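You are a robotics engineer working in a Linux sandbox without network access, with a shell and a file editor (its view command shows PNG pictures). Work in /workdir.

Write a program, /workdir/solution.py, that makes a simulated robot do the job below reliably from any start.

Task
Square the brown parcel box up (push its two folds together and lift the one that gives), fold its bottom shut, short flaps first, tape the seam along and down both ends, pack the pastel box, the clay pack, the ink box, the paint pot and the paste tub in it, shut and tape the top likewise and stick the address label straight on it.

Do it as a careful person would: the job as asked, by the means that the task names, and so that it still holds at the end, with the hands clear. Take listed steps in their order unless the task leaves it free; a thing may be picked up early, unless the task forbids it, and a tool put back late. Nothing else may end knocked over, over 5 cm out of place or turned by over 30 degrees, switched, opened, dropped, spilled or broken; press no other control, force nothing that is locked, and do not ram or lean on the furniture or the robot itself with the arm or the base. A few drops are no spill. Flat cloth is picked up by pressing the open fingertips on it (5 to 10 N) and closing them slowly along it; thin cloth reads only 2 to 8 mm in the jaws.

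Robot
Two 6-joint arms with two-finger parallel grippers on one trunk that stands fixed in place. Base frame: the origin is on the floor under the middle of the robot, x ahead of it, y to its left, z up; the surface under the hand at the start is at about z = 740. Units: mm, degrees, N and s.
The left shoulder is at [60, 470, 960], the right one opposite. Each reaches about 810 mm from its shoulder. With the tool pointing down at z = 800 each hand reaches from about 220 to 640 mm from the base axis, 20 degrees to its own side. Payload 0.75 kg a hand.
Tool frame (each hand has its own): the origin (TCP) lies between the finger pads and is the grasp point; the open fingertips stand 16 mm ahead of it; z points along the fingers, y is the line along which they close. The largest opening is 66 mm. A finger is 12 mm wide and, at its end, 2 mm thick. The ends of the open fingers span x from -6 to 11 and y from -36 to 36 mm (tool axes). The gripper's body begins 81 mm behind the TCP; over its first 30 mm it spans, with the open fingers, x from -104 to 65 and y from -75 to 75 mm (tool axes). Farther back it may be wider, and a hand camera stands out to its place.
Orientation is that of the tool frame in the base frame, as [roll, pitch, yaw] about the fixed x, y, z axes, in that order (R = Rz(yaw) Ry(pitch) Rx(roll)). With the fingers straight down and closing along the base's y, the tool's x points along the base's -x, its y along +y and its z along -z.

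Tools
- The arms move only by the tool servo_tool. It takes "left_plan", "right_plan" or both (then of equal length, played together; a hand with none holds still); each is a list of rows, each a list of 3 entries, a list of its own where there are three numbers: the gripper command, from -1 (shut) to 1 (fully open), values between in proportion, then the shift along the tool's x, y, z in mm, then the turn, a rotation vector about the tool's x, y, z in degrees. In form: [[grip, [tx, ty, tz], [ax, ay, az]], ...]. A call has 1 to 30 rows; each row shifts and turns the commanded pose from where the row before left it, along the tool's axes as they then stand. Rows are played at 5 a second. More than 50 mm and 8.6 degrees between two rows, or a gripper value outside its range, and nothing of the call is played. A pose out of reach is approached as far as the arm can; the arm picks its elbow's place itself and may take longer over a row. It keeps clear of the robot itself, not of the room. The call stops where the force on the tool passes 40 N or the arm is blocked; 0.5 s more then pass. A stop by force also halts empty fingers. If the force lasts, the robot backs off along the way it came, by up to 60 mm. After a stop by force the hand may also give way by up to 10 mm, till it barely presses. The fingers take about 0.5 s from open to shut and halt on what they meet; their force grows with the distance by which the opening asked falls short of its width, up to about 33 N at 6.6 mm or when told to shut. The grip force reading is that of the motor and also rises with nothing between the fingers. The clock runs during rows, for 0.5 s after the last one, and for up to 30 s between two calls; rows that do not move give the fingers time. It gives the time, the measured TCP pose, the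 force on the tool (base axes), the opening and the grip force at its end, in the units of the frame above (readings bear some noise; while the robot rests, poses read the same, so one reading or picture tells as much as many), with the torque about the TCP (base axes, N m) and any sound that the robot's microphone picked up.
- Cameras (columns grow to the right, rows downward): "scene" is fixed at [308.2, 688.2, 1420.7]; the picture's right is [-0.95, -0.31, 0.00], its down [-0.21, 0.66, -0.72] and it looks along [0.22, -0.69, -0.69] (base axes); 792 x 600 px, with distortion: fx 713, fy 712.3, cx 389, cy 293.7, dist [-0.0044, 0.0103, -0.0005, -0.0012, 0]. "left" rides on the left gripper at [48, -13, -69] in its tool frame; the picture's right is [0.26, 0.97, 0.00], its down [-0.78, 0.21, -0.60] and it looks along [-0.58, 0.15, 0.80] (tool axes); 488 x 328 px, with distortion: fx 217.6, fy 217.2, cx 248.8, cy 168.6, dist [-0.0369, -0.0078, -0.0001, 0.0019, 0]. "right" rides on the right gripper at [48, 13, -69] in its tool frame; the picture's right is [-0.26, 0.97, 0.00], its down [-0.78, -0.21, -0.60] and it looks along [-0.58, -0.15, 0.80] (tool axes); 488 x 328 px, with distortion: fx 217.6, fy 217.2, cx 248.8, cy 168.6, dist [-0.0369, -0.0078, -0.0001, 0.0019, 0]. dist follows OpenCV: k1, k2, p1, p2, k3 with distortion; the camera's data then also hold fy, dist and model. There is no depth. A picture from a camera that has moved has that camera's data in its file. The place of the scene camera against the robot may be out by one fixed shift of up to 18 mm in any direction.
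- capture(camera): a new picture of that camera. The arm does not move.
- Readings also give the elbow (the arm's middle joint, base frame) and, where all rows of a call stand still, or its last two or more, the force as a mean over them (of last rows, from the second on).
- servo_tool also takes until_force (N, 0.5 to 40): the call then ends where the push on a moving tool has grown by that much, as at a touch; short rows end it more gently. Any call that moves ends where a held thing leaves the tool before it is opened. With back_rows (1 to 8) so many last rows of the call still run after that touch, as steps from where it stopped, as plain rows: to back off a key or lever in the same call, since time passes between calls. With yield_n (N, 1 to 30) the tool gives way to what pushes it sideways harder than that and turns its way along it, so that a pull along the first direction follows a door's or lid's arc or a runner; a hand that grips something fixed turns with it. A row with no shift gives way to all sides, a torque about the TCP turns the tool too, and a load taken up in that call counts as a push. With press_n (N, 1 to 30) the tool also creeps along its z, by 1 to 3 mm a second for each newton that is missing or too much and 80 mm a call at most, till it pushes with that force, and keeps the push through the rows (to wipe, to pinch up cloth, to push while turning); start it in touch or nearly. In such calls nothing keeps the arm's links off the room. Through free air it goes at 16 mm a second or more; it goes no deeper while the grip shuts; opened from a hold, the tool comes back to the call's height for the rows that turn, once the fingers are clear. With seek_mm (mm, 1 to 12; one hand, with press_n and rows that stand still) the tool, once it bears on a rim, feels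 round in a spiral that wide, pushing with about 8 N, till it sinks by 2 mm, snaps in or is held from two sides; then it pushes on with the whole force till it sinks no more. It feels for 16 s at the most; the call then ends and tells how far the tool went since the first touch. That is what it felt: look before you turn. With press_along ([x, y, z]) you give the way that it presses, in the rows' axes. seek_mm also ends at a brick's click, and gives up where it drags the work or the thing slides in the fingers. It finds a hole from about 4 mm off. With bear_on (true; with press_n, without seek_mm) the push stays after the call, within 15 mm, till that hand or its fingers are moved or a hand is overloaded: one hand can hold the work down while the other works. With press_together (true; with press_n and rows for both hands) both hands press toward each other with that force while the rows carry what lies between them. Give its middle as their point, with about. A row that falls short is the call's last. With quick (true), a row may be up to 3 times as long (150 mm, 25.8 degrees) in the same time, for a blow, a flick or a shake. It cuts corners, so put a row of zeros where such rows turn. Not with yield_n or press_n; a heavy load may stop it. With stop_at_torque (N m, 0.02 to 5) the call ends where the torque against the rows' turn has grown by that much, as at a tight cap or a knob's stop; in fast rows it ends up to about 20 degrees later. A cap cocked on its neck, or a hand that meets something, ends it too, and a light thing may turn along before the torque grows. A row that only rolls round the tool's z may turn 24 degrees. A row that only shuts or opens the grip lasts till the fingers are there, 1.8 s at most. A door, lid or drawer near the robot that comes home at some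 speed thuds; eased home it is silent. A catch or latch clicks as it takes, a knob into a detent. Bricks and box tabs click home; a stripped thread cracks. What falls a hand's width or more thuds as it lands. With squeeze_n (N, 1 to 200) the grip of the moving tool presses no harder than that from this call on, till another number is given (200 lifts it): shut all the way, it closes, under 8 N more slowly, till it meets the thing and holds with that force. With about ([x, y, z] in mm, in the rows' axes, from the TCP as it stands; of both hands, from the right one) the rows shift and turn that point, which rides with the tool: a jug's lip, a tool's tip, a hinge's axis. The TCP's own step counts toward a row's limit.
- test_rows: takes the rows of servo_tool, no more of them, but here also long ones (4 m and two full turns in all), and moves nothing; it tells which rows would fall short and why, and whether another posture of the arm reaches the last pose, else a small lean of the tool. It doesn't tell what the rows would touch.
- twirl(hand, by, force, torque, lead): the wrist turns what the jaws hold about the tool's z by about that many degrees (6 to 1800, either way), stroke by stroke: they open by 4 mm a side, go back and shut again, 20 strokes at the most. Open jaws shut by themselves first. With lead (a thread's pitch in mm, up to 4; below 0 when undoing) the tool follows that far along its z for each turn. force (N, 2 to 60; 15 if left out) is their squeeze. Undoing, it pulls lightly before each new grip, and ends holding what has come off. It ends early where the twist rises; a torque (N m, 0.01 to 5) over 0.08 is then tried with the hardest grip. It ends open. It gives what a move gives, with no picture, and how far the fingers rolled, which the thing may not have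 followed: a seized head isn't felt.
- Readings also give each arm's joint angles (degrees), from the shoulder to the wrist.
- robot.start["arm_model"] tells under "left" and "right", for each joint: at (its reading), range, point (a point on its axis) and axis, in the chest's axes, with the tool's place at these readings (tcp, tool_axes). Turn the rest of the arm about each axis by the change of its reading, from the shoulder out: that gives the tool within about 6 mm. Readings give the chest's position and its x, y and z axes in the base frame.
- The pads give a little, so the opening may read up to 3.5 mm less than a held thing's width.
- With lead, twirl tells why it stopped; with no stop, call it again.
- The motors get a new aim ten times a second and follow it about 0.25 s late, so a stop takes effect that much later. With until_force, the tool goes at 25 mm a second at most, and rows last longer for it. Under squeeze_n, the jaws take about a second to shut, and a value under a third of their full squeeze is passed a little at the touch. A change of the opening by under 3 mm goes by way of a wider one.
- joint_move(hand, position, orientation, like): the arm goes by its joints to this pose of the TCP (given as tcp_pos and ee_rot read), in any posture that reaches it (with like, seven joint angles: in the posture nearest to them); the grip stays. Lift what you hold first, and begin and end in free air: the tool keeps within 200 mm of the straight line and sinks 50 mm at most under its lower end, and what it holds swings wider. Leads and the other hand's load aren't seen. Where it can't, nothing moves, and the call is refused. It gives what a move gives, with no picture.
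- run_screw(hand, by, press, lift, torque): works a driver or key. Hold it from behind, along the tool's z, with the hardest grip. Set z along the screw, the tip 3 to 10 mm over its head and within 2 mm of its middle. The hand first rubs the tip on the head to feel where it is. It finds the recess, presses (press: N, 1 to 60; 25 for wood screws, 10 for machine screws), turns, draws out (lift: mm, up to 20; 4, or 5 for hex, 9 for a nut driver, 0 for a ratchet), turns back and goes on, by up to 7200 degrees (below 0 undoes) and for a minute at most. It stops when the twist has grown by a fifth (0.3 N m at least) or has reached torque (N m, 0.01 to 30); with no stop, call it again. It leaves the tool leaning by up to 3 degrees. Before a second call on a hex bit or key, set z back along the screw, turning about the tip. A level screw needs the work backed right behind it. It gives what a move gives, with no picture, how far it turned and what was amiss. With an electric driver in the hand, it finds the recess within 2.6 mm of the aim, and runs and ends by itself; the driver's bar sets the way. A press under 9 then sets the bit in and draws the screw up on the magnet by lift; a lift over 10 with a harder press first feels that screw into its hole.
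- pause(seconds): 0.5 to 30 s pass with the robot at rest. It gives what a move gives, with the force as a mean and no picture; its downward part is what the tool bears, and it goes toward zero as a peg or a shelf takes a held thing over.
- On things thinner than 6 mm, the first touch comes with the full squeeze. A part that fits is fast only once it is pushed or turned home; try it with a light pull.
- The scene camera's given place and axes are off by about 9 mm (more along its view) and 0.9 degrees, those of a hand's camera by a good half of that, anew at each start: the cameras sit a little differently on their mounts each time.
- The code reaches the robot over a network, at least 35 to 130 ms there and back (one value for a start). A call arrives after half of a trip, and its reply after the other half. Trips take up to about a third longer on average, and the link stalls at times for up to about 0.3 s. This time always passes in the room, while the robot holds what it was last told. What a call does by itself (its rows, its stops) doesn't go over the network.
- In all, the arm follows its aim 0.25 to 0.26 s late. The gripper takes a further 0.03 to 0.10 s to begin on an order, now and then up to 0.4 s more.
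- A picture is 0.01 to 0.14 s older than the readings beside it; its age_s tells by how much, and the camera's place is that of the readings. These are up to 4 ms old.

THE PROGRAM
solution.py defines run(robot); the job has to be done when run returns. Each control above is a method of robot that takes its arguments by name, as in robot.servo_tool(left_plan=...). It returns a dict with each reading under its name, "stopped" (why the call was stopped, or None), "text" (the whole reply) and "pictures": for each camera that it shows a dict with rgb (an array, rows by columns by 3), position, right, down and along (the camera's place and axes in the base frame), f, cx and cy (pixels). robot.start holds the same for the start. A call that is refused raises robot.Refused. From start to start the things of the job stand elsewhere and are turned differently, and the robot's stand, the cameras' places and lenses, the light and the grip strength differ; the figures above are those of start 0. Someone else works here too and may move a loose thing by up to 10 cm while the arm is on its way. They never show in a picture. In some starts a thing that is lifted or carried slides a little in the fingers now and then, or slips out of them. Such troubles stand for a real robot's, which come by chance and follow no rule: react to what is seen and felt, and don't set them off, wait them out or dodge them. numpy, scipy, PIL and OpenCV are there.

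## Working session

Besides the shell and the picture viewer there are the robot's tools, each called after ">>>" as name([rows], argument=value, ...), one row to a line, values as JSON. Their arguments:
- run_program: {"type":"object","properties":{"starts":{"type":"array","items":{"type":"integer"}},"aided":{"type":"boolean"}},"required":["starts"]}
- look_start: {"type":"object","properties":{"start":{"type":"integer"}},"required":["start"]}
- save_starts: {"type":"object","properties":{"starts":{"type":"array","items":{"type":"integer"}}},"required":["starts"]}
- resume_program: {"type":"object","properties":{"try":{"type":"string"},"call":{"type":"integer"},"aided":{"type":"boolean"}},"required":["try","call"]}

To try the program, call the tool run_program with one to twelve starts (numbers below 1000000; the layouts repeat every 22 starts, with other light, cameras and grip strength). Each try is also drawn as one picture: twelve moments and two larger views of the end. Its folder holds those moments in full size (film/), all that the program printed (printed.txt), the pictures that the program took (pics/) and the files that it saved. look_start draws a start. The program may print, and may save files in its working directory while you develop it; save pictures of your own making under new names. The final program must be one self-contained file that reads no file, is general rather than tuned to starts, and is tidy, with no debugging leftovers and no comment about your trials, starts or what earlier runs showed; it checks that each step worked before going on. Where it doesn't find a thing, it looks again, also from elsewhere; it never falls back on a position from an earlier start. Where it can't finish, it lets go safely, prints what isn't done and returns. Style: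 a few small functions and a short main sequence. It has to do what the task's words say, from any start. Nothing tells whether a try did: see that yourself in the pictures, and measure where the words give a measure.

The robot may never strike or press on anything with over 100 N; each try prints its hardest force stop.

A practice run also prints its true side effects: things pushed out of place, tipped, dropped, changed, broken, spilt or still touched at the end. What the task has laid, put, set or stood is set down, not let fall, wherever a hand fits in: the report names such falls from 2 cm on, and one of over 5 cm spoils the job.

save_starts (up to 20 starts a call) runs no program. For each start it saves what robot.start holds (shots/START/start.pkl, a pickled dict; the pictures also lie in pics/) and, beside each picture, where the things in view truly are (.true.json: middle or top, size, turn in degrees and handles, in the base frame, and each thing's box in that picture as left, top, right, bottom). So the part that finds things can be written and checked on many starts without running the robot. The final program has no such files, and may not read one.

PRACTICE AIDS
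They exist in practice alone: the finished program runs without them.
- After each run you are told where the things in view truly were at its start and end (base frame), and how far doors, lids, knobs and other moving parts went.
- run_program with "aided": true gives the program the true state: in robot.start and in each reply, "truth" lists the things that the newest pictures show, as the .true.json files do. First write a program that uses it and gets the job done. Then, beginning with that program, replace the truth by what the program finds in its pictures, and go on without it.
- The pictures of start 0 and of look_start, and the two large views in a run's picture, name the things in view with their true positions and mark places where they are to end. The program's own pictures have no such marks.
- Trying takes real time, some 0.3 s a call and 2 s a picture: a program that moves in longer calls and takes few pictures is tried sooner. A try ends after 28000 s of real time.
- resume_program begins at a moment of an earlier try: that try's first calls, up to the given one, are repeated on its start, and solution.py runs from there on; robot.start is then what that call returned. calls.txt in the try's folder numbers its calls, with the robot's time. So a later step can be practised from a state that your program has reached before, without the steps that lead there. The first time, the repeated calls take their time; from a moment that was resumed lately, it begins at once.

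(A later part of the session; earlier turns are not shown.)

```bash
cd /workdir; cat src/b_vision.py src/c_models.py
```

```text
# ---------------------------------------------------------------- seeing

def ramp(value, low, high):
    return np.clip((value - low) / (high - low), 0, 1)


# How much a pixel is of a colour, from log(red / green), log(green / blue) and its relative brightness.
COLOURS = {
    "purple": lambda a, b, light: ramp(b, -.1, -.35) * ramp(a, 0, .15),
    "green": lambda a, b, light: ramp(a, -.15, -.45) * ramp(b, .12, .3),
    "red": lambda a, b, light: ramp(a - b, .1, .5) * ramp(a, .35, .6) * ramp(b, -.3, -.1),
    "yellow": lambda a, b, light: ramp(b - a, .3, .6) * ramp(a, -.05, .1),
    "orange": lambda a, b, light: ramp(b, .5, .8) * ramp(a, .25, .4),
    "white": lambda a, b, light: ramp(a + b, .65, .4) * ramp(light, .5, .9),
    "black": lambda a, b, light: ramp(light, .42, .2),
    "dark": lambda a, b, light: ramp(np.log(light), -.5, -1.3),
}
PRINTED = ("purple", "green", "dark")


def fingers(p, R, width, length=1):
    """The two fingers as wedges, length times 36 mm back from their tips."""
    tips = np.array([(x, y, FINGERTIP) for x in (7.5, -2) for y in (.4, 2.2)])
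    roots = np.array([(x, y, -20) for x in (16, -12.3) for y in (2.7, 14.7)])
    wedge = np.vstack([tips, tips + length * (roots - tips)]) + width / 2 * Y
    return [p + wedge * (1, side, 1) @ R.T for side in (-1, 1)]


class View:
    """One undistorted picture, with the camera's place and maps of its edges."""

    def __init__(self, picture, camera):
        self.camera = camera
        self.f, self.c = vec(picture["f"], picture["fy"]), vec(picture["cx"], picture["cy"])
        K = np.array([[self.f[0], 0, self.c[0]], [0, self.f[1], self.c[1]], [0, 0, 1]])
        self.rgb = cv2.undistort(np.asarray(picture["rgb"]), K, vec(*picture["dist"]))
        self.eye = vec(*picture["position"])
        self.R = np.array([picture["right"], picture["down"], picture["along"]], float).T
        self.fix = np.zeros(6)      # shift and turn from the camera's given place to its true one
        self.log = np.log(self.rgb.astype(np.float32) + 8)
        self.covered = np.ones(self.rgb.shape[:2], np.uint8)
        self.covered[4:-4, 4:-4] = 0
        self.maps = {}

    def local(self, points, fix=None):
        fix = self.fix if fix is None else fix
        return (points - self.eye - fix[:3]) @ turn(fix[3:]) @ self.R

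    def pixels(self, local):
        return local[..., :2] / np.maximum(local[..., 2:], 5) * self.f + self.c

    def ground(self, pixel, z):
        ray = turn(self.fix[3:]) @ self.R @ np.append((pixel - self.c) / self.f, 1)
        eye = self.eye + self.fix[:3]
        return eye + ray * (z - eye[2]) / min(ray[2], -.05)

    def cover(self, pixels):
        hull = cv2.convexHull(np.clip(pixels, -3000, 3000).astype(np.int32))
        cv2.fillConvexPoly(self.covered, hull, 1)
        cv2.polylines(self.covered, [hull], True, 1, 10)

    def blobs(self, colour, z, centre, within):
        """Where the largest patches of a colour lie, if they are at height z."""
        patches = ((self.mask(colour) > .5) & (self.covered == 0)).astype(np.uint8)
        _, _, stats, middles = cv2.connectedComponentsWithStats(cv2.morphologyEx(patches, cv2.MORPH_CLOSE, np.ones((5, 5))))
        spots = [self.ground(middles[k], z)[:2] for k in 1 + np.argsort(-stats[1:, 4]) if stats[k, 4] > 100]
        return [spot for spot in spots if np.hypot(*(spot - centre[:2])) < within][:3]

    def colours(self, points):
        """Logarithms of red, green and blue at these points; not a number where they are hidden."""
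        at = cell(self.covered, self.pixels(self.local(np.array(points))))
        return np.where(self.covered[at][:, None], np.nan, cv2.blur(self.log, (3, 3))[at])

    def mask(self, colour):
        red, green, blue = cv2.split(cv2.GaussianBlur(self.log, (0, 0), .8))
        light = np.exp(np.maximum(red, np.maximum(green, blue)))
        mask = COLOURS[colour](red - green, green - blue, light / float(np.percentile(light[::4, ::4], 85))).astype(np.float32)
        letter = cv2.getStructuringElement(cv2.MORPH_ELLIPSE, (11, 11))
        return cv2.morphologyEx(mask, cv2.MORPH_CLOSE, letter) if colour in PRINTED else mask

    def edges(self, colour):
        """Edge strength every 15 degrees: of a colour's border, or with no colour of any step or dark line."""
        if colour not in self.maps:
            grey, blind = cv2.transform(self.log, np.ones((1, 3)) / 3), self.covered > 0
            image = self.mask(colour) if colour else cv2.transform(self.log, np.array([[1 / 3] * 3, [2, 0, -2], [3, -3, 0]]))
            slopes = [cv2.Sobel(cv2.GaussianBlur(image, (0, 0), .7), -1, *way, scale=.33) for way in ((1, 0), (0, 1))]
            bends = [cv2.Sobel(cv2.GaussianBlur(grey, (0, 0), .7), -1, *way, scale=.8) for way in ((2, 0), (1, 1), (0, 2))]
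            maps = []
            for angle in range(0, 180, 15):
                c, s = cos(angle), sin(angle)
                line = np.zeros((11, 11), np.float32)
                line[tuple(np.rint(5 + np.outer((s, c), np.arange(-5, 6) / max(abs(s), abs(c)))).astype(int))] = 1 / 11
                edge = cv2.filter2D(cv2.addWeighted(slopes[0], -s, slopes[1], c, 0), -1, line)
                if not colour:
                    valley = cv2.filter2D(s * s * bends[0] - 2 * s * c * bends[1] + c * c * bends[2], -1, line)
                    edge = np.maximum(np.sqrt(cv2.transform(edge * edge, np.ones((1, 3)))), valley)
                maps.append(edge)
            if colour:
                maps, half = [np.maximum(side * edge, 0) for side in (1, -1) for edge in maps], .35
            else:
                maps, half = [np.maximum(edge - .6 * maps[k - 6], 0) for k, edge in enumerate(maps)], .09
                robot = (self.mask("black") > .1) & (self.log[..., 0] - self.log[..., 2] < .35)
                robot = cv2.morphologyEx(robot.astype(np.uint8), cv2.MORPH_OPEN, np.ones((9, 9)))
                blind |= cv2.dilate(robot, np.ones((9, 9))) > 0
            self.maps[colour] = np.array([edge / (edge + half) * ~blind for edge in maps]), blind
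        return self.maps[colour]


# A model gives convex groups of points for some numbers; their outlines are what is matched.
Model = namedtuple("Model", "groups colour chance good")
Match = namedtuple("Match", "x cov score quality seen")


def outline(view, groups, fix):
    """Weights that cut the visible outlines into short pieces: pieces = weights @ all points."""
    points, rows, first = view.local(np.vstack(groups), fix), [], 0
    pick = np.eye(len(points))
    for group in groups:
        own = np.arange(first, first + len(group))
        first += len(group)
        ring = own if len(own) <= 4 else own[cv2.convexHull(view.pixels(points[own]).astype(np.float32),
                                                            returnPoints=False).ravel()]
        for i, j in zip(ring, np.roll(ring, -1)[:len(ring) - (len(ring) == 2)]):
            size = .06 * np.linalg.norm(points[i] + points[j]) / 2
            cuts = np.linspace(0, 1, 1 + max(1, round(np.linalg.norm(points[i] - points[j]) / size)))[:, None]
            cuts = pick[i] * (1 - cuts) + pick[j] * cuts
            rows += zip(cuts, cuts[1:])
    weights = np.array(rows)
    middles = weights.mean(1) @ points
    keep = middles[:, 2] > 25
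    for quad in (view.local(group, fix) for group in groups if len(group) == 4):
        a, b = quad[1] - quad[0], quad[3] - quad[0]
        axes = np.linalg.inv([a, b, unit(np.cross(a, b))])
        eye, ends = -quad[0] @ axes, (middles - quad[0]) @ axes
        behind = ends[:, 2] * np.sign(eye[2]) < -2.5
        through = eye + (ends - eye) * (abs(eye[2]) / (abs(eye[2]) + np.abs(ends[:, 2:])))
        keep &= ~(behind & (np.abs(through[:, :2] - .5) < .505).all(1))
    return weights[keep]


def linearise(view, model, x, weights):
    """The pieces in the camera's axes, and how they move with the model's and the camera's numbers."""
    def pieces(x):
        return weights @ view.local(np.vstack(model.groups(*x[:-6])), x[-6:])
    base = pieces(x)
    return base, np.array([pieces(x + .05 * e) - base for e in np.eye(len(x))]) / .05


def directions(view, pieces, maps):
    along = np.diff(view.pixels(pieces), axis=1)[:, 0] + 1e-9
    bins = np.rint(np.degrees(np.arctan2(along[:, 1], along[:, 0])) / 15).astype(int) % len(maps)
    return bins, along[:, ::-1] * (-1, 1) / np.linalg.norm(along, axis=1)[:, None]


def cell(image, pixels):
    rows, columns = image.shape[-2:]
    pixels = np.rint(pixels).astype(np.int32)
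    return np.clip(pixels[..., 1], 0, rows - 1), np.clip(pixels[..., 0], 0, columns - 1)


def polish(view, model, x, mean, cov):
    """Draw the outline onto the nearest edges, weighed against what was known before."""
    maps, blind = view.edges(model.colour)
    known = np.linalg.inv(cov)
    for round_, radius in enumerate((8, 6, 4, 3, 2, 2)):
        if round_ % 3 == 0:
            weights = outline(view, model.groups(*x[:-6]), x[-6:])
            if len(weights) < 4:
                return Match(x, cov, -1, 0, 0)
        pieces, slopes = linearise(view, model, x, weights)
        bins, normals = directions(view, pieces, maps)
        middles, steps = view.pixels(pieces.mean(1)), np.arange(-radius, radius + .1, .5)
        J = ((view.pixels(pieces.mean(1) + .05 * slopes.mean(2)) - middles) * normals).sum(2).T / .05
        probe = middles[:, None] + steps[:, None] * normals[:, None]
        strength = map_coordinates(maps, [bins[:, None] + 0 * steps, probe[..., 1], probe[..., 0]], order=1)
        pull = strength ** 4 * np.exp(-1.5 * (steps / radius) ** 2) + 1e-9
        pull *= np.abs(steps - steps[pull.argmax(1), None]) <= 1.5
        offset, seen = pull @ steps / pull.sum(1), ~blind[cell(blind, middles)]
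        trust = seen * ramp(strength.max(1), .15, .55) ** 2 / (1 + (2.5 * offset / radius) ** 2) / max(1.5, radius / 2) ** 2
        information = known + J.T * trust @ J
        x = x + np.linalg.solve(information, J.T @ (trust * offset) + known @ (mean - x))
    on_edge = strength[seen][:, np.abs(steps) <= 1].max(1)
    score = (on_edge - model.chance).sum() - .1 * (x - mean) @ known @ (x - mean)
    return Match(x, np.linalg.inv(information), score, on_edge.sum() / max(seen.sum(), 1), seen.sum())


def match(view, model, means, cov):
    """The best fit of a model near any of the means (its own numbers, then the camera's six)."""
    maps, blind = view.edges(model.colour)
    wide = np.array([((cv2.blur(cv2.dilate(edge, np.ones((5, 5))), (5, 5)) - model.chance) * ~blind)[::2, ::2] for edge in maps])
    draws = np.random.default_rng(0).normal(size=(2000, len(cov))) * np.linspace(0, 1, 2000)[:, None] ** .2
    steps, starts = draws @ np.linalg.cholesky(cov).T, []
    for mean in means:
        weights = outline(view, model.groups(*mean[:-6]), mean[-6:])
        pieces, slopes = linearise(view, model, mean, weights[::1 + len(weights) // 110])
        middles = np.concatenate([view.pixels(pieces.mean(1) + np.tensordot(some, slopes.mean(2), 1)).astype(np.float32)
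                                  for some in np.split(steps, 50)])
        scores = wide[(directions(view, pieces, maps)[0], *cell(wide, middles / 2))].sum(1) - .1 * (draws ** 2).sum(1)
        for _ in range(4 if len(pieces) else 0):
            best = scores.argmax()
            starts.append((scores[best] * len(weights) / len(pieces), mean + steps[best], mean))
            scores[np.abs(middles[:, ::5] - middles[best, ::5]).mean((1, 2)) < 3] = -np.inf
    starts = sorted(starts, key=lambda start: -start[0])[:5]
    fits = [(polish(view, model, x, mean, cov), mean) for _, x, mean in starts]
    return max(fits, key=lambda fit: fit[0].score, default=(Match(means[0], cov, -1, 0, 0), means[0]))


# What is learnt about each arm (joint offsets, shift of its foot, shift and turn of its camera) and the scene camera.
ARM_DOUBT = (.5, .7, .7, 2, 2, 2, 7, 7, 7, 3, 3, 3, .35, .35, .35)
SLOTS = {"left": slice(0, 15), "right": slice(15, 30), "scene": slice(30, 36)}
PLAY = np.diag(vec(1, 1, 1, .25, .25, .25) ** 2)


class Eyes:
    """Finds things in pictures, and learns from each find where the arms and cameras truly are."""

    def __init__(self, arms):
        self.arms = arms
        self.state, self.cov = np.zeros(36), np.diag(vec(*ARM_DOUBT, *ARM_DOUBT, 12, 12, 12, .6, .6, .6) ** 2)
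        for hand in HANDS:
            p = vec(420, -SIDE[hand] * 120, 850)
            link = np.zeros((3, 36))
            link[:, SLOTS[hand]][:, :9] = np.hstack([jacobian(hand, inverse(hand, p, DOWN), p)[:3], np.eye(3)])
            self.cov = np.linalg.inv(np.linalg.inv(self.cov) + link.T @ link / 5 ** 2)

    def snap(self, camera, cover=True):
        view = View(self.arms.robot.capture(camera=camera)["pictures"][camera], camera)
        link = np.eye(6)
        if camera in HANDS:
            p, R = self.arms.read(camera)
            link = np.hstack([jacobian(camera, inverse(camera, p, R), view.eye), np.eye(6, 3), block_diag(R, R)])
            mount = block_diag(R, R) @ self.state[SLOTS[camera]][9:]
            for finger in fingers(p, R, self.arms.width(camera), 2.1) if cover else ():
                view.cover(view.pixels(view.local(finger, mount)))
        view.link = np.zeros((6, 36))
        view.link[:, SLOTS[camera]] = link
        view.fix, view.play = view.link @ self.state[:36], PLAY
        return view

    def learn_mount(self, hand):
        """Where the camera sits on the hand, from where it shows the open fingers."""
        view = self.snap(hand, cover=False)
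        view.link[:, SLOTS[hand]][:, :9] = 0
        view.play = PLAY / 100
        shape = fingers(*self.arms.read(hand), self.arms.width(hand))
        return self.fit(view, Model(lambda: shape, "black", .2, .36), [()], ()) is not None

    def believe(self, state, cov):
        self.state, self.cov = state.copy(), cov
        for hand, arm in self.arms.arm.items():
            arm.offsets, arm.shift = np.split(state[SLOTS[hand]][:9].copy(), [6])

    def forget(self, doubt=()):
        """Drop the thing last followed, and make room for another with this doubt."""
        self.state = np.append(self.state[:36], np.zeros(len(doubt)))
        self.cov = block_diag(self.cov[:36, :36], *np.square(doubt))

    def fit(self, view, model, guesses=None, doubt=None, least=12):
        """Find a model near one of the guesses, or with none the thing last found. Gives its numbers or None."""
        if guesses is not None:
            self.forget(doubt)
        count = len(self.state) - 36
        link = np.roll(block_diag(view.link, np.eye(count)), count, axis=0)
        cov = link @ self.cov @ link.T + block_diag(np.zeros((count, count)), view.play)
        means = [np.append(guess, view.link @ self.state[:36]) for guess in ([self.state[36:]] if guesses is None else guesses)]
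        if not means:
            return None
        found, mean = match(view, model, means, cov)
        self.last = found
        if found.quality < model.good or found.seen < least:
            return None
        gain = self.cov @ link.T @ np.linalg.inv(cov)
        self.state[36:] = mean[:-6]
        self.believe(self.state + gain @ (found.x - mean), self.cov - gain @ (cov - found.cov) @ gain.T)
        view.fix = found.x[-6:]
        return self.state[36:].copy()

    def locate(self, views, model, guesses, doubt, agree=2, least=12):
        """Find a model in at least so many of the views. Gives its numbers or None."""
        state, cov = self.state, self.cov
        for first in views[:len(views) - agree + 1]:
            if self.fit(first, model, guesses(first) if callable(guesses) else guesses, doubt, least) is not None:
                if 1 + sum(self.fit(view, model) is not None for view in views if view is not first) >= agree:
                    return self.state[36:].copy()
            self.believe(state, cov)
        return None


# ---------------------------------------------------------------- the things

def cuboid(length, width, low, high, x=0, y=0):
    return np.array([(x + i * length / 2, y + j * width / 2, z) for i in (-1, 1) for j in (-1, 1) for z in (low, high)])


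def drum(diameter, low, high, x=0, y=0):
    return np.array([(x + diameter / 2 * cos(a), y + diameter / 2 * sin(a), z)
                     for a in range(0, 360, 24) for z in (low, high)])


def on_table(*groups):
    return lambda *pose: Place(*pose).carry(groups)


def flat_lines(short=123, long=126, hinge=42, long_hinge=46, left=111, crease=-50, right=-270, rise=0):
    """Edges and creases of the flat box, from the middle of its lower long wall."""
    lines = [((-long, left, 6), (long, left, 6)), ((-long, right, 9), (long, right, 9)),
             ((-long, crease, 12 + rise), (long, crease, 12 + rise))]
    lines += [((side * x, left, 7), (side * x, crease, 12 + rise)) for side in (-1, 1) for x in (short, hinge)]
    return lines + [((side * x, crease, 12 + rise), (side * x, right, 11)) for side in (-1, 1) for x in (long, long_hinge)]


FLAT_BOX = Model(on_table(*flat_lines()), None, .25, .38)

ON_END = np.array([-Z, X, -Y]).T    # turns the lying box so that its bottom flaps point up


def tube(angle, low=-126, high=126):
    """Walls and creases of the box about its middle, its walls meeting at this angle."""
    corners = [(i * 111.7 + k * 81.7 * cos(angle), k * 81.7 * sin(angle)) for i, k in ((1, 1), (-1, 1), (-1, -1), (1, -1))]
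    groups = []
    for a, b, end in zip(corners, corners[1:] + corners[:1], (126, 122.5) * 2):
        groups.append([(*a, max(low, -end)), (*b, max(low, -end)), (*b, min(high, end)), (*a, min(high, end))])
        groups += [[(*a, z), (*b, z)] for z in (80 - end, end - 80) if low + 10 < z < high - 10]
    return [np.array(group) for group in groups]


def lying_middle(angle):
    return vec(0, -81.7 * cos(angle), 1.7 + 81.7 * sin(angle))


def lying(x, y, yaw, angle):
    return Place(x, y, yaw).carry([group @ ON_END + lying_middle(angle) for group in tube(angle)])


def standing(x, y, yaw, angle):
    return Place(x, y, yaw).carry([group + 126 * Z for group in tube(angle)])


def lid(z, *seams):
    """The shut flaps, and lines along them."""
    return [cuboid(226, 166, z, z)[[0, 2, 6, 4]], *([(-113, v, z), (113, v, z)] for v in seams)]


BOTTOM, TOP = 176, 95       # heights of the shut flaps: standing on its open top, and shut all round
LYING_BOX = Model(lying, None, .25, .38)
STANDING_BOX = Model(standing, None, .25, .38)
UPTURNED_BOX = Model(on_table(*(126 * Z - group for group in tube(90, -48)), *lid(BOTTOM, -24, 24)), None, .25, .38)
OPEN_BOX = Model(on_table(*(group + 48 * Z for group in tube(90, -48))), None, .25, .38)
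PARCEL = Model(on_table(*(group + 48 * Z for group in tube(90, -48, 46)), *lid(TOP, -24, 24)), None, .25, .38)

TRAY = 6    # height of the tray's floor
Good = namedtuple("Good", "name size model symmetry depth spot tool")


def good(name, colour, size, lid, depth, spot, tool):
    """Depth of the grip, spot in the box, and the tool's heading and pitch there."""
    shape = drum(size[0], TRAY + size[2] - lid, TRAY + size[2]) if lid else cuboid(*size[:2], TRAY, TRAY + size[2])
    symmetry = 15 if lid else 90 if size[0] == size[1] else 180
    return Good(name, size, Model(on_table(shape), colour, .2, .38), symmetry, depth, spot, tool)


GOODS = (good("pastel box", "purple", (100, 52, 22), 0, 12, (-16, -13), (133, 20)),
         good("clay pack", "green", (85, 40, 28), 0, 14, (59, 31), (-137, 28)),
         good("ink box", "dark", (42, 42, 55), 0, 16, (73, -44), (136, 36)),
         good("paint pot", "red", (40, 40, 46), 12, 16, (-74, 47), (-46, 36)),
         good("paste tub", "yellow", (46, 46, 36), 12, 14, (-74, -43), (44, 33)))

LABEL = Model(on_table(cuboid(114, 76, 75, 75.2)), "white", .2, .45)
GUN = Model(on_table(drum(72, 55.8, 56, 37, 10.3), cuboid(127, 20.5, 16.5, 41.5, -87.5, -17)), "red", .2, .45)
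```

```bash
cd /workdir; cat src/d_look.py src/e_box.py
```

```text
# ---------------------------------------------------------------- looking

class Worker(Arms):
    """The arms, the eyes and what is known of the job."""

    def __init__(self, robot):
        super().__init__(robot)
        self.box = self.angle = self.gun = None
        self.views, self.put_down = [], {}

    def note(self, *what):
        pass


def let_go(bot, hands):
    """Put down what the hands hold, open them and lift them clear."""
    def release(hand):
        bot.grip(hand, min(OPEN, bot.width(hand) / 33 - .4))
        bot.move(step=12, **{hand: To(bot.aim(hand).p - 30 * bot.aim(hand).R[:, 2], push=NONE)})
    for hand in sorted(hands, reverse=True):
        for act in (bot.put_down.pop(hand, release), lambda hand: bot.rise(hand, 285)):
            with suppress(Trouble, bot.robot.Refused):
                act(hand)


def attempt(bot, act, *args, hands=HANDS):
    """Tells whether an act went through. If not, the hands have let go, ready for another look."""
    try:
        act(bot, *args)
    except Trouble as trouble:
        print(f"Letting go to look again: {trouble}.")
        let_go(bot, hands)
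        return False
    return True


def park(hand):
    return To(vec(320, -SIDE[hand] * 330, 1040), DOWN, OPEN)


def viewpoint(hand, eye, target, top):
    """The way point that puts the camera at eye, aimed at the target, with about this heading at the picture's top."""
    side = SIDE[hand]
    camera = frame(vec(-.58, -.15 * side, .8), x=vec(-.26 * side, .97, 0))
    for spot in np.linspace(eye, vec(380, -side * 200, 1030), 8):
        for roll in sorted(range(-180, 180, 10), key=abs):
            R = frame(target - spot, y=-vec(cos(top), sin(top), 0)) @ Rz(roll) @ Rx(-10) @ camera.T
            p = spot - R @ vec(48, 13 * side, -69)
            if margin(hand, p, R) > 12:
                return To(p, R, OPEN)
    raise Trouble(f"the {hand} camera cannot look at {np.round(target)}")


def look(bot, target, **spots):
    """Pictures of the target from spots given as x, y, z from it and the heading at the picture's top."""
    bot.go(**{hand: viewpoint(hand, target + spot[:3], target, spot[3]) for hand, spot in spots.items()})
    bot.rest()
    return [bot.eyes.snap(hand) for hand in spots]


def find(bot, name, model, guesses, doubt, target, rounds, agree=2):
    """Look from one round of spots after the other, and ever wider, until enough pictures agree on where the thing is."""
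    bot.views = []
    for spots in rounds:
        wide = bot.views and not callable(guesses)
        bot.views = look(bot, target, **spots) + bot.views
        found = bot.eyes.locate(bot.views, model, guesses, doubt, agree)
        if found is None and wide:
            found = bot.eyes.locate(bot.views, model, around(guesses), doubt, agree + 1)
        if found is not None:
            return found
    raise Trouble(f"I cannot find the {name}")


def around(guesses):
    """Guesses for a thing that has been pushed away from where it was."""
    steps = [(x, y, yaw) for x in range(-90, 91, 45) for y in range(-90, 91, 45) for yaw in (-12, 0, 12)]
    return [(*np.add(guess[:3], step), *guess[3:]) for guess in guesses[len(guesses) // 2:][:1] for step in steps]


def both(x, y, z, top):
    """A spot for the left camera and its mirror image for the right one."""
    return {"left": (x, y, z, top), "right": (x, -y, z, -top)}


FROM_ABOVE = (both(-30, 150, 330, -20), both(-110, 190, 290, -90), both(30, 140, 290, -50))
FROM_BESIDE = (both(-70, 220, 240, -70), both(10, 210, 260, -90), both(-120, 170, 260, -55))


def find_flat_box(bot, target):
    guesses = [(target[0], target[1] + y, yaw) for y in (20, 110) for yaw in range(-42, 43, 12)]
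    bot.box = Place(*find(bot, "flat box", FLAT_BOX, guesses, (35, 35, 5), target, FROM_ABOVE))


def find_tube(bot, model, angles):
    """Look again for the opened box, which should lie or stand about where it was left."""
    target, rounds = (bot.box(0, -60, 40), FROM_ABOVE) if model is LYING_BOX else (bot.box(0, 0, 160), FROM_BESIDE)
    guesses = [(*bot.box.pose, angle) for angle in angles]
    *pose, bot.angle = find(bot, "opened box", model, guesses, (16, 16, 5, 4), target, rounds)
    bot.box = Place(*pose)


def find_box(bot, model, height):
    """Look again for the squared box."""
    bot.box = Place(*find(bot, "box", model, [bot.box.pose], (16, 16, 5), bot.box(0, 0, height - 30), FROM_BESIDE))


def find_gun(bot):
    target = vec(500, -400, 770) if bot.gun is None else bot.gun(0, 0, 30)
    rounds = [{"right": spot} for spot in ((-40, 0, 290, 0), (-100, 60, 300, -30), (-20, -60, 280, 40))]

    def guesses(view):
        return [(*(hub - Rz(yaw)[:2, :2] @ (37, 10)), yaw)
                for hub in view.blobs("red", TABLE + 56, target, 230) for yaw in range(-45, 46, 15)]
    bot.gun = Place(*find(bot, "tape gun", GUN, guesses, (10, 10, 6), target, rounds, 1))


def survey(bot):
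    """find the box and the tape gun"""
    unlearnt = [hand for hand in HANDS if not bot.eyes.learn_mount(hand)]
    bot.go(left=park("left"), right=park("right"))
    find_gun(bot)
    target = vec(455, -100, TABLE)
    views = []
    for spots in FROM_ABOVE[1:]:
        views += look(bot, target, **spots)
        unlearnt = [hand for hand in unlearnt if not bot.eyes.learn_mount(hand)]
    find_flat_box(bot, target)
    for view in views:
        bot.eyes.fit(view, FLAT_BOX)
    bot.box = Place(*bot.eyes.state[36:])


# ---------------------------------------------------------------- opening the box

FOLDING = Place(403, -66, -38)      # where the box stands to have its bottom shut


def corner(p, R, grip=None, push=None, side=1):
    """The way point that puts a corner of the shut fingertips at p."""
    return tip(p - 6 * side * R[:, 0], R, grip, push)


def slide_flat(bot, goal):
    """Press a fingertip of each hand on the flat box and take it along."""
    def fingertips(place, left, right, push=NONE):
        return {"left": tip(place(-60, 80, left), place.lean(-12, 18, 50), SHUT, push),
                "right": tip(place(-20, -200, right), place.lean(0, -8, 90), SHUT, push)}
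    bot.go(**fingertips(bot.box, 130, 130))
    bot.move(**fingertips(bot.box, 17, 23))
    bot.lower(HANDS, 24, 2.5)
    heights = [bot.fingertip(hand)[2] - TABLE - 2 for hand in HANDS]
    path = [fingertips(Place(*pose), *heights, -6 * Z) for pose in np.linspace(bot.box.pose, goal, 5)]
    bot.move(step=10, swing=3, **together(*path))
    for _ in range(2):
        bot.move(step=6, **{hand: To(bot.aim(hand).p + (path[-1][hand].p - bot.pose(hand)[0]) * (.7, .7, 0)) for hand in HANDS})
    bot.move(step=10, **{hand: To(bot.pose(hand)[0] + 25 * Z, push=NONE) for hand in HANDS})
    bot.move(**fingertips(Place(*goal), 130, 130))


def make_room(bot):
    """slide the flat box to where both hands can work on it"""
    gun = bot.gun.pose
    goal = vec(465, np.clip(gun[1] + 385, -25, max(5, bot.box.pose[1]) + 10), -np.clip((505 - gun[0]) / 5, 0, 15))
    for _ in range(4):
        if bot.box.near(goal, 13, 5):
            return
        attempt(bot, slide_flat, goal)
        find_flat_box(bot, Place(*goal)(0, -80, 0))
    if not bot.box.near(goal, 30, 10):
        raise Trouble("the flat box does not slide")


def crack_open(bot):
    """Push the two folds together and lift the right one, which is the one that gives."""
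    box, u = bot.box, -8
    left, right = box.lean(0, 10, 90), box.lean(0, -24, 90)
    bot.go(left=tip(box(u, 130, 130), left, SHUT), right=corner(box(u, -290, 130), right, SHUT))
    bot.move(left=tip(box(u, 127, 20), left), right=corner(box(u, -290, 20), right))
    bot.settle(*HANDS)
    bot.move(step=4, left=tip(box(u, 127, -8), left), right=corner(box(u, -290, -4), right))
    low = box.local(bot.fingertip("right") + 6 * right[:, 0])[2] + 2.5
    bot.move(right=corner(box(u, -290, low + 2), right))
    bot.move(step=3, right=corner(box(u, -275, low), right))
    bot.settle("right")
    for angle, force in ((2, 7), (6, 11), (11, 10), (18, 6), (28, 3), (40, 1.5), (52, 1), (62, 1)):
        fold = box(u, -115 - 160 * cos(angle), low + 160 * (sin(angle) - sin(2)))
        bot.move(step=6, right=corner(fold, right, push=force * box.v), left=To(push=(1 - force) * box.v - force / 2 * Z))
    bot.move(step=12, right=[corner(box(u, -248, 113), right, push=NONE), corner(box(u, -290, 120), right)], left=To(push=NONE))
    bot.move(left=tip(box(u, 150, 150), left), right=corner(box(u, -290, 200), right))


def bend_over(bot):
    """Pin the lower wall by its flap and swing the other walls past upright, to break the creases in."""
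    box, u = bot.box, -8
    steep, left, right = box.R @ Rz(-22) @ Ry(-36) @ DOWN, box.R @ Rz(-22) @ Ry(-48) @ DOWN, box.lean(0, -24, 90)

    def wall(angle, force=0):
        v, z = (-115 - 160 * cos(angle), 160 * sin(angle) - 17) if angle <= 80 else (
            -110 - 140 * cos(angle) - 3.4 * sin(angle), 3.4 + 140 * sin(angle) - 3.4 * cos(angle))
        return corner(box(u, v, z), right, push=force * box.v, side=-1)
    bot.go(left=corner(box(-150, -30, 180), steep, SHUT), right=corner(box(u, -290, 160), right, SHUT, side=-1))
    bot.move(left=corner(box(-152, -55, 18), steep), right=corner(box(u, -282, 20), right, side=-1))
    bot.settle(*HANDS)
    bot.move(step=6, left=[corner(box(-135, -58, 11), left), corner(box(-115, -60, 9), left), corner(box(-113, -60, -6), left, push=-3 * Z)])
    bot.move(step=6, right=wall(13, 4))
    bot.move(step=10, right=[wall(*at) for at in ((25, 3), (40, 2), (60, 1.5), (80, 1), (100, 1), (112, 1), (124, 1))])
    bot.move(step=15, right=[wall(95), wall(60)])
    bot.move(step=20, right=corner(box(u, -260, 220), right, side=-1),
             left=[corner(box(-116, -60, 15), left, push=NONE), corner(box(-160, -40, 60), left), corner(box(-165, 20, 220), steep)])


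def flap_grip(middle, Q, angle, hand, bend, grip=None, back=0):
    """A hand's grip on its long bottom flap, the box turned by Q from lying and the hand tilted outward by bend."""
    side = SIDE[hand]
    along, z = (-80, X) if hand == "left" else (0, Rz(10) @ X)
    hinge = middle + Q @ vec(-46, -side * 80 * cos(angle), side * (80 * sin(angle) + 1.7))
    T = Q @ Ry(side * bend)
    return To(hinge + T @ (vec(-54, along, 0) - back * z), T @ frame(z, y=-Z), grip)


def pinch_flap(bot, hand):
    bot.grip(hand, SHUT)
    if not 1.2 < bot.width(hand) < 8:
        raise Trouble(f"the {hand} hand missed the flap")


def stand_up(bot):
    """Lift the lying box by its upper bottom flap and stand it on its top flaps."""
    box, angle = bot.box, bot.angle
    middle, place = box(*lying_middle(angle)), Place(425, -50, 0)

    def hold(middle, Q=box.R, bend=20, **how):
        return flap_grip(middle, Q, angle, "right", bend, **how)
    bot.go(left=park("left"), right=hold(middle + 50 * Z, grip=OPEN, back=55))
    bot.move(right=hold(middle - 20 * Z, back=55))
    bot.move(step=12, right=hold(middle - 18 * Z))
    bot.move(step=5, right=hold(middle - 8 * Z))
    pinch_flap(bot, "right")
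    bot.move(right=hold(middle + vec(-10, 0, 50)))
    swing = rotvec(box.R.T @ ON_END)
    bot.move(swing=4, right=[hold(place(*at), box.R @ turn(swing * share))
                             for share, at in ((1 / 3, (35, -10, 185)), (2 / 3, (15, -10, 190)), (1, (5, 0, 160)))])
    bot.move(step=5, right=hold(place(0, 0, 138), ON_END, 4))
    bot.lower(["right"], 20, 6, 5)
    bot.grip("right", .6)
    bot.move(right=hold(place(0, 0, 132), ON_END, 4, back=80))
    bot.box = Place(410, -42, 0)


def shear(bot):
    """Take the box by both long bottom flaps, shear it well past square and set it down at the work place."""
    def hold(place, z, angle, hands=HANDS, **how):
        return {hand: flap_grip(place(0, 0, z), place.R @ ON_END, angle, hand, 6, **how) for hand in hands}
    box, angle, air = bot.box, bot.angle, Place(400, -20, 0)
    bot.go(**hold(box, 126, angle, grip=.6, back=90))
    bot.settle(*HANDS)
    bot.move(step=12, **hold(box, 121, angle))
    for hand in HANDS:
        pinch_flap(bot, hand)
    bot.move(step=15, **hold(box, 150, angle))
    path = [hold(air, 150, at) for at in (*np.linspace(angle, 148, 7), *np.linspace(148, 92, 6))]
    bot.move(step=15, **together(*path))
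    bot.grip("left", .6)
    bot.move(left=[hold(air, 150, 92, back=75)["left"], To(vec(320, 200, 1050))])
    bot.box = FOLDING
    bot.move(swing=4, **hold(bot.box, 146, 90, ["right"]))
    bot.move(step=8, **hold(bot.box, 116, 90, ["right"]))
    bot.grip("right", .6)
    bot.move(**hold(bot.box, 146, 90, ["right"], back=60))


def open_up(bot):
    """push the folds together and lift the one that gives"""
    bot.angle = 0
    for _ in range(6):
        act, angles = (crack_open, (3, 13, 25)) if bot.angle < 7 else (bend_over, (15, 35, 48, 58, 68))
        attempt(bot, act)
        find_tube(bot, LYING_BOX, angles)
        if bot.angle > 40:
            return
    raise Trouble("the box falls flat again")


def stand_on_end(bot):
    """stand the box on end"""
    for _ in range(3):
        if attempt(bot, stand_up):
            return find_tube(bot, STANDING_BOX, (60, 70, 80))
        find_tube(bot, LYING_BOX, (48, 58, 68))
    raise Trouble("I cannot lift the box")


def square_up(bot):
    """square the box up"""
    for _ in range(4):
        attempt(bot, shear)
        find_tube(bot, STANDING_BOX, (65, 75, 85))
        if bot.angle > 76 and bot.box.near(FOLDING.pose, 30, 12):
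            return
    raise Trouble("the box does not stay square")
```

```bash
cd /workdir; cat src/f_tape.py
```

```text
# ---------------------------------------------------------------- folding the flaps

def on_flap(half, hinge, angle, r, off):
    """Distance from the box's middle, and height, of a point on the outer face of a flap folded in by angle."""
    return half - r * sin(angle) + (3.4 + off) * cos(angle), hinge + r * cos(angle) + (3.4 + off) * sin(angle) - 7


def fold_short_flaps(bot, top):
    """Crease both short flaps well past level; the left hand stays on the near one."""
    box = bot.box
    left, right = box.lean(-49, -8, -12), box.lean(22, -22, 90)

    def flaps(angle, force=0, r=56, off=0):
        u, z = on_flap(110, top - 8, angle, r, off)
        return {"left": tip(box(-u, -8, z), left, SHUT, force * box.R @ vec(cos(angle), .045, -sin(angle))),
                "right": tip(box(u, 4, z), right, SHUT, force * box.R @ vec(-cos(angle), -.045, -sin(angle)))}
    bot.go(left=tip(box(-160, -10, top + 131), left, SHUT), right=tip(box(138, 0, top + 106), right, SHUT))
    bot.move(**flaps(0, off=18))
    bot.move(step=8, **together(flaps(0), *(flaps(angle, 3.5) for angle in (12, 35, 60, 85, 112 if top == BOTTOM else 106))))
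    bot.move(right=[flaps(85, 2)["right"], flaps(60)["right"], tip(box(60, -12, top + 71), right)], left=flaps(103, 3.5, 46)["left"])


def fold_long_flaps(bot, top):
    """Fold the long flaps over the short ones, and end with the left fingers holding them down astride the seam."""
    box, hinge = bot.box, top - 4
    astride, left, right = box.lean(0, -3, 90), box.lean(-25, 15, 0), box.lean(15, -35, 90)

    def held_flap(angle, back=0, grip=None, push=None):
        T, z = box.R @ Rx(angle), vec(sin(68), 0, -cos(68))
        return To(box(-91, 80, hinge - 5) + T @ (vec(0, 1.7, 54) - back * z), T @ frame(z, x=-Z), grip, push)

    def right_flap(angle, force=0, u=10, off=0):
        v, z = on_flap(80, hinge, angle, 58, off)
        return tip(box(u, -v, z), right, SHUT, force * box.R @ vec(0, cos(angle), -sin(angle)))

    def outer_pad(v, z, u=-40, push=None):
        return tip(box(u, v, z) - 25 * np.sign(left[:, 1] @ box.v) * left[:, 1], left, .5, push)

    def left_flap(angle, force=0, off=0):
        return outer_pad(*on_flap(80, hinge, angle, 58, off), push=force * box.R @ vec(0, -cos(angle), -sin(angle)))
    bot.move(right=tip(box(16, -14, hinge + 60), astride, OPEN))
    bot.settle("right")
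    bot.move(step=8, right=[tip(box(u, -14, hinge + z), astride, push=-force * Z)
                            for u, z, force in ((15, 35, 0), (8, 15, 2), (4, -8, 3), (1, -28, 5))])
    start = bot.aim("left").p
    bot.move(left=[To(start + box.R @ vec(-45, 0, 45), push=NONE), To(start + box.R @ vec(-135, 0, 115))])
    bot.move(left=held_flap(0, 70, .6))
    bot.move(left=held_flap(0))
    pinch_flap(bot, "left")
    bot.move(swing=4, left=[held_flap(0, push=-5 * Z), *(held_flap(angle, push=-7 * Z - 2 * box.v) for angle in (25, 49))])
    bot.move(right=To(box(0, -14, hinge - 2), grip=-.9, push=NONE))
    bot.move(right=[To(), tip(box(0, -15, hinge + 15), astride), tip(box(10, -20, hinge + 105), astride)])
    bot.move(left=held_flap(62, push=-9 * Z), right=[tip(box(10, -110, hinge + 105), right, SHUT), right_flap(0, off=18)])
    stages = ((0, 0), (12, 4), (35, 4.5), (60, 4.5), (80, 4.5))
    bot.move(step=8, right=[*(right_flap(*stage) for stage in stages), right_flap(92, 8, 30)],
             left=[To(push=-9 * Z - .7 * force * cos(angle) * box.v) for angle, force in stages])
    bot.move(left=held_flap(52, push=NONE))
    bot.grip("left", -.5)
    bot.move(left=[held_flap(42, 50), To(box(-150, 60, hinge + 120)), outer_pad(75, hinge + 100, -50), left_flap(30, off=15)])
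    bot.move(step=8, left=[left_flap(*stage) for stage in ((35, 0), (55, 3), (75, 4.5), (92, 6))])
    bot.move(left=tip(box(-40, 0, hinge - 4), box.lean(-25, 0, 0), push=-10 * Z))
    bot.move(right=[tip(box(50, -60, hinge + 70), right, push=NONE), tip(box(60, -130, hinge + 130), right)])


def find_seam(bot, top):
    """The left camera looks along the seam that its fingers hold shut."""
    found = bot.eyes.fit(bot.eyes.snap("left"), Model(on_table(*lid(top, 0)), None, .25, .3), [bot.box.pose], (8, 8, 3))
    if found is None:
        raise Trouble("the long flaps do not meet")
    bot.box = Place(*found)


# ---------------------------------------------------------------- taping

def gun_axes(swing):
    """The gun's axes in the tool's, its nose swung down between the fingers by so much."""
    return np.array([[cos(swing), 0, sin(swing)], [0, -1, 0], [sin(swing), 0, -cos(swing)]])


ROLLER = vec(206, -29, 12)      # from the grip on the gun's handle to its roller


def gun_handle(gun):
    """Where the lying gun is gripped, and at which heading: its own, as far as the wrist can turn."""
    p = gun(-46, -17, 0)
    return Place(*p[:2], min(gun.yaw, heading(p - SHOULDER["right"]) - 9))


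def take_gun(bot):
    """Lift the lying gun by its handle, so that it comes to hang with its roller down."""
    find_gun(bot)
    handle = gun_handle(bot.gun)
    bot.go(right=To(handle(-25, 0, 195), handle.R @ gun_axes(15), OPEN))
    bot.move(right=To(handle(-15, 0, 135), handle.R @ gun_axes(-5)))
    bot.settle("right")
    found = bot.eyes.fit(bot.eyes.snap("right"), GUN, [bot.gun.pose], (5, 5, 2.5), 8)
    if found is None:
        raise Trouble("the tape gun is no longer where it was")
    bot.gun = Place(*found)
    handle = gun_handle(bot.gun)
    bot.move(step=12, right=[To(handle(-5, 0, 85), handle.R @ gun_axes(5)), To(handle(0, 0, 24))])
    bot.settle("right")
    bot.grip("right", SHUT)
    if not 17 < bot.width("right") < 27:
        raise Trouble("the fingers missed the gun's handle")
    bot.put_down["right"] = lambda hand: return_gun(bot)
    bot.move(step=15, squeeze=14, right=[To(handle(120 - 120 * cos(a), 0, 24 + 200 * sin(a))) for a in (15, 30, 45, 60, 70)])
    bot.move(squeeze=200, right=[To(), To(), To(handle(30, 0, 280)), To(R=handle.R @ gun_axes(25))])


def return_gun(bot):
    handle = gun_handle(bot.gun)
    bot.go(right=To(handle(12, 0, 264), handle.R @ gun_axes(15)))
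    bot.move(right=To(handle(22, 0, 159)))
    bot.arm["right"].hold()
    bot.move(step=10, squeeze=200, right=[To(handle(192 - 200 * cos(a), 0, 27 + 200 * sin(a))) for a in (30, 20, 10, 0)])
    bot.grip("right", OPEN)
    bot.put_down.pop("right", None)
    bot.move(right=[To(handle(-23, 0, 90)), To(handle(-38, 0, 225))])


class Roller:
    """The gun in the right hand, steered by its roller: u along the seam, z over the flaps, and its backward lean."""

    def __init__(self, bot, top):
        self.bot, self.top, self.lead = bot, top, NONE
        self.sits(47, 0, 0)

    def sits(self, swing, along, aside):
        self.seat, self.axes, self.arm = vec(swing, along, aside), gun_axes(swing), ROLLER + (along, 0, aside)
        self.bot.arm["right"].hold(self.axes @ self.arm, 2.2, self.axes @ vec(90, 10, 0))

    def at(self):
        p, R = self.bot.pose("right")
        return self.bot.box.local(p + R @ self.axes @ self.arm) - self.top * Z

    def to(self, u, z, lean, push=NONE, v=0):
        box = self.bot.box
        R = box.R @ Ry(-lean) @ ON_END
        return To(box(*self.lead + (u, v, self.top + z)) - R @ self.arm, R @ self.axes, None, box.R @ push)

    def roll(self, u, z, lean, push=NONE, step=6, **left):
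        """Go on under a push, which takes the place of u or z but not beyond them, and make up for the lag across it."""
        free, goal, at = push == 0, vec(u, 0, z), self.at()
        goal, self.lead = np.where((goal - at) * push > 0, at, goal), self.lead * free
        self.bot.move(step=step, swing=3, right=self.to(goal[0], goal[2], lean, push), **left)
        self.lead = np.clip(self.lead + (goal - self.at()) * free * (.3, .6, .6), -20, 20)


def lay_gun_aside(bot, roller):
    """Lift the roller clear of the box and put the gun back."""
    u, _, z = roller.at()
    u, roller.lead = u + 50 * np.sign(u) * (z < 5), NONE
    bot.move(step=15, right=[roller.to(u, z + 10, 26 * (u < -100)), roller.to(u, 45, 5, v=-30)])
    bot.move(right=roller.to(0, 70, 0, v=-150))
    return_gun(bot)


def hold_of_gun(bot, roller):
    """Measure how the gun sits in the fingers, from the tape on its roller."""
    p, R = bot.pose("right")

    def tape(swing, along, aside):
        span = np.vstack([drum(28, -24, 24), cuboid(1, 1, -24, 24, -50, 55)]) + ROLLER + (along, 0, aside)
        return [p + span @ (R @ gun_axes(swing)).T]
    found = bot.eyes.fit(bot.eyes.snap("left"), Model(tape, "orange", .2, .3), [roller.seat], (5, 7, 4), 5)
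    if found is None:
        raise Trouble("I cannot see the tape on the gun's roller")
    roller.sits(*found)


def up_the_far_end(bot, roller):
    """Stick the tape's end low on the far wall and roll up over the edge; tells whether tape came off the roll."""
    roller.roll(140, -46, -6, step=15)
    roller.roll(125, -46, -6)
    roller.roll(116, -46, -6, left=To(push=2 * bot.box.u - 12 * Z))
    roller.lead, bot.heard = roller.lead - 4 * Y, ""
    for z in (-46, -46, -34, -22):
        roller.roll(110, z, -6, -3.5 * X, step=4)
    drawn, bot.heard = "rip" in bot.heard, ""
    for z in (-12, -3):
        roller.roll(110, z, -6, -3.5 * X, step=4)
    bot.move(step=4, right=[roller.to(103, 0, -6), roller.to(99, 24, -6)])
    roller.lead = vec(0, 2, 0)
    bot.move(step=4, right=[roller.to(97, 11, -6), roller.to(90, 10, -5, -3 * Z)], left=To(push=-12 * Z))
    return drawn


def along_the_seam(bot, roller):
    """Roll along the seam and off the near edge, the left hand stepping aside half way. Gives the roller's height."""
    box, top = bot.box, roller.top
    roller.lead = vec(0, 4, 0)
    for u, lean in ((80, -3), (62, 1), (42, 3)):
        roller.roll(u, 9, lean, -7 * Z)
    aside = box.lean(-10, 40, -100)
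    bot.move(left=[To(box(-60, 0, top + 54), push=NONE), tip(box(-30, 50, top + 39), aside, 0)])
    bot.move(step=10, left=[tip(box(-30, 48, top + 8), aside), tip(box(-30, 48, top + 3), aside, push=-10 * Z)])
    levels = []
    for u in (10, -20, -50, -78, -98):
        roller.roll(u, 9, 8, -7 * Z)
        levels.append(roller.at()[2])
    level = np.median(levels)
    bot.move(step=4, right=[roller.to(-112, level, 10, -6 * Z), roller.to(-126, level - 4, 12, -2 * Z)])
    return level


def down_the_near_end(bot, roller, level):
    """Lean the gun back and roll down the near wall; tells whether the strip came round the edge in one piece."""
    roller.lead = NONE
    bot.move(step=5, swing=4, right=[roller.to(-134, level - 8, 16), roller.to(-135, level - 12, 50)])
    for _ in range(2):
        roller.roll(-135, level - 24, 56)
    roller.roll(-122, level - 24, 56, left=To(push=-10 * Z - 2 * bot.box.u))
    roller.roll(-110, level - 24, 56, 3.5 * X, step=4)
    unbroken = "snap" not in bot.heard
    for z in (24, 35, 45):
        roller.roll(-110, level - z, 56, 3.5 * X, step=4)
    return unbroken


def cut_off(bot, roller, level):
    """Tip the blade into the tape and take the gun away; tells whether the tape snapped."""
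    bot.heard = ""
    for lean in (50, 44, 38, 32, 26):
        roller.roll(-106, level - 45, lean, 3 * X)
        if "snap" in bot.heard and lean < 50:
            break
    roller.lead = NONE
    bot.move(step=8, right=[roller.to(-148, level - 45, lean), roller.to(-175, -25, 26)], left=To(push=-10 * Z))
    bot.move(right=[roller.to(-180, 45, 5, v=-30), roller.to(0, 70, 0, v=-150)],
             left=[To(bot.box(-30, 70, roller.top + 40), push=NONE), To(vec(330, 280, 1000))])
    return "snap" in bot.heard


def run_tape(bot, top):
    """One strip up the far end, along the seam and down the near end."""
    roller = Roller(bot, top)
    bot.go(right=roller.to(170, 70, -8, v=-50))
    bot.put_down["right"] = lambda hand: lay_gun_aside(bot, roller)
    for _ in range(2):
        roller.roll(140, 24, 0, step=30)
        hold_of_gun(bot, roller)
    drawn = up_the_far_end(bot, roller)
    level = along_the_seam(bot, roller)
    unbroken = down_the_near_end(bot, roller, level)
    cut = cut_off(bot, roller, level)
    return_gun(bot)
    if not (drawn and unbroken and cut):
        raise Trouble("the tape did not sound like one piece")


def tape_shows(bot, top):
    """Whether tape is seen all along the seam and down both ends: it is yellower than the card beside it."""
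    def yellower(view, u, z):
        _, green, blue = view.colours([box(u, v, z) for v in (-52, -9, 9, 52)]).T
        return (green - blue)[1:3].min() - np.fmin(*(green - blue)[::3])
    box = bot.box
    bot.go(**{hand: viewpoint(hand, box(side * 230, -side * 90, top + 130), box(side * 110, 0, top), box.yaw + 60 + side * 90)
              for hand, side in SIDE.items()})
    bot.rest()
    ends = {side: bot.eyes.snap(hand) for hand, side in SIDE.items()}
    shows = [np.fmax.reduce([yellower(view, u, top) for view in (*bot.views, *ends.values())]) for u in range(-100, 101, 20)]
    shows += [yellower(view, side * 114, top - 22) for side, view in ends.items()]
    bot.note("tape", np.round(shows, 2) * 100)
    return not any(value < .15 for value in shows)


def hold_seam(bot, top):
    """Put the left fingers back astride the seam."""
    box, R = bot.box, bot.box.lean(-25, 0, 0)
    bot.go(left=tip(box(-50, 0, top + 90), R, OPEN))
    bot.move(step=10, left=[tip(box(-40, 0, top + 5), R), tip(box(-40, 0, top - 6), R, .5, -10 * Z)])


def tape_seam(bot, top, model):
    find_seam(bot, top)
    for tries_left in (2, 1, 0):
        if not any(attempt(bot, take_gun, hands=["right"]) for _ in range(4)):
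            raise Trouble("I cannot get hold of the tape gun")
        went_well = attempt(bot, run_tape, top)
        find_box(bot, model, top)
        if went_well and tape_shows(bot, top):
            return
        if tries_left:
            hold_seam(bot, top)
    raise Trouble("the tape does not stick from end to end")


def fold_bottom(bot):
    """fold the bottom shut"""
    fold_short_flaps(bot, BOTTOM)
    fold_long_flaps(bot, BOTTOM)


def tape_bottom(bot):
    """tape the bottom"""
    tape_seam(bot, BOTTOM, UPTURNED_BOX)


def fold_top(bot):
    """fold the top shut"""
    fold_short_flaps(bot, TOP)
    fold_long_flaps(bot, TOP)


def tape_top(bot):
    """tape the top"""
    tape_seam(bot, TOP, PARCEL)
```

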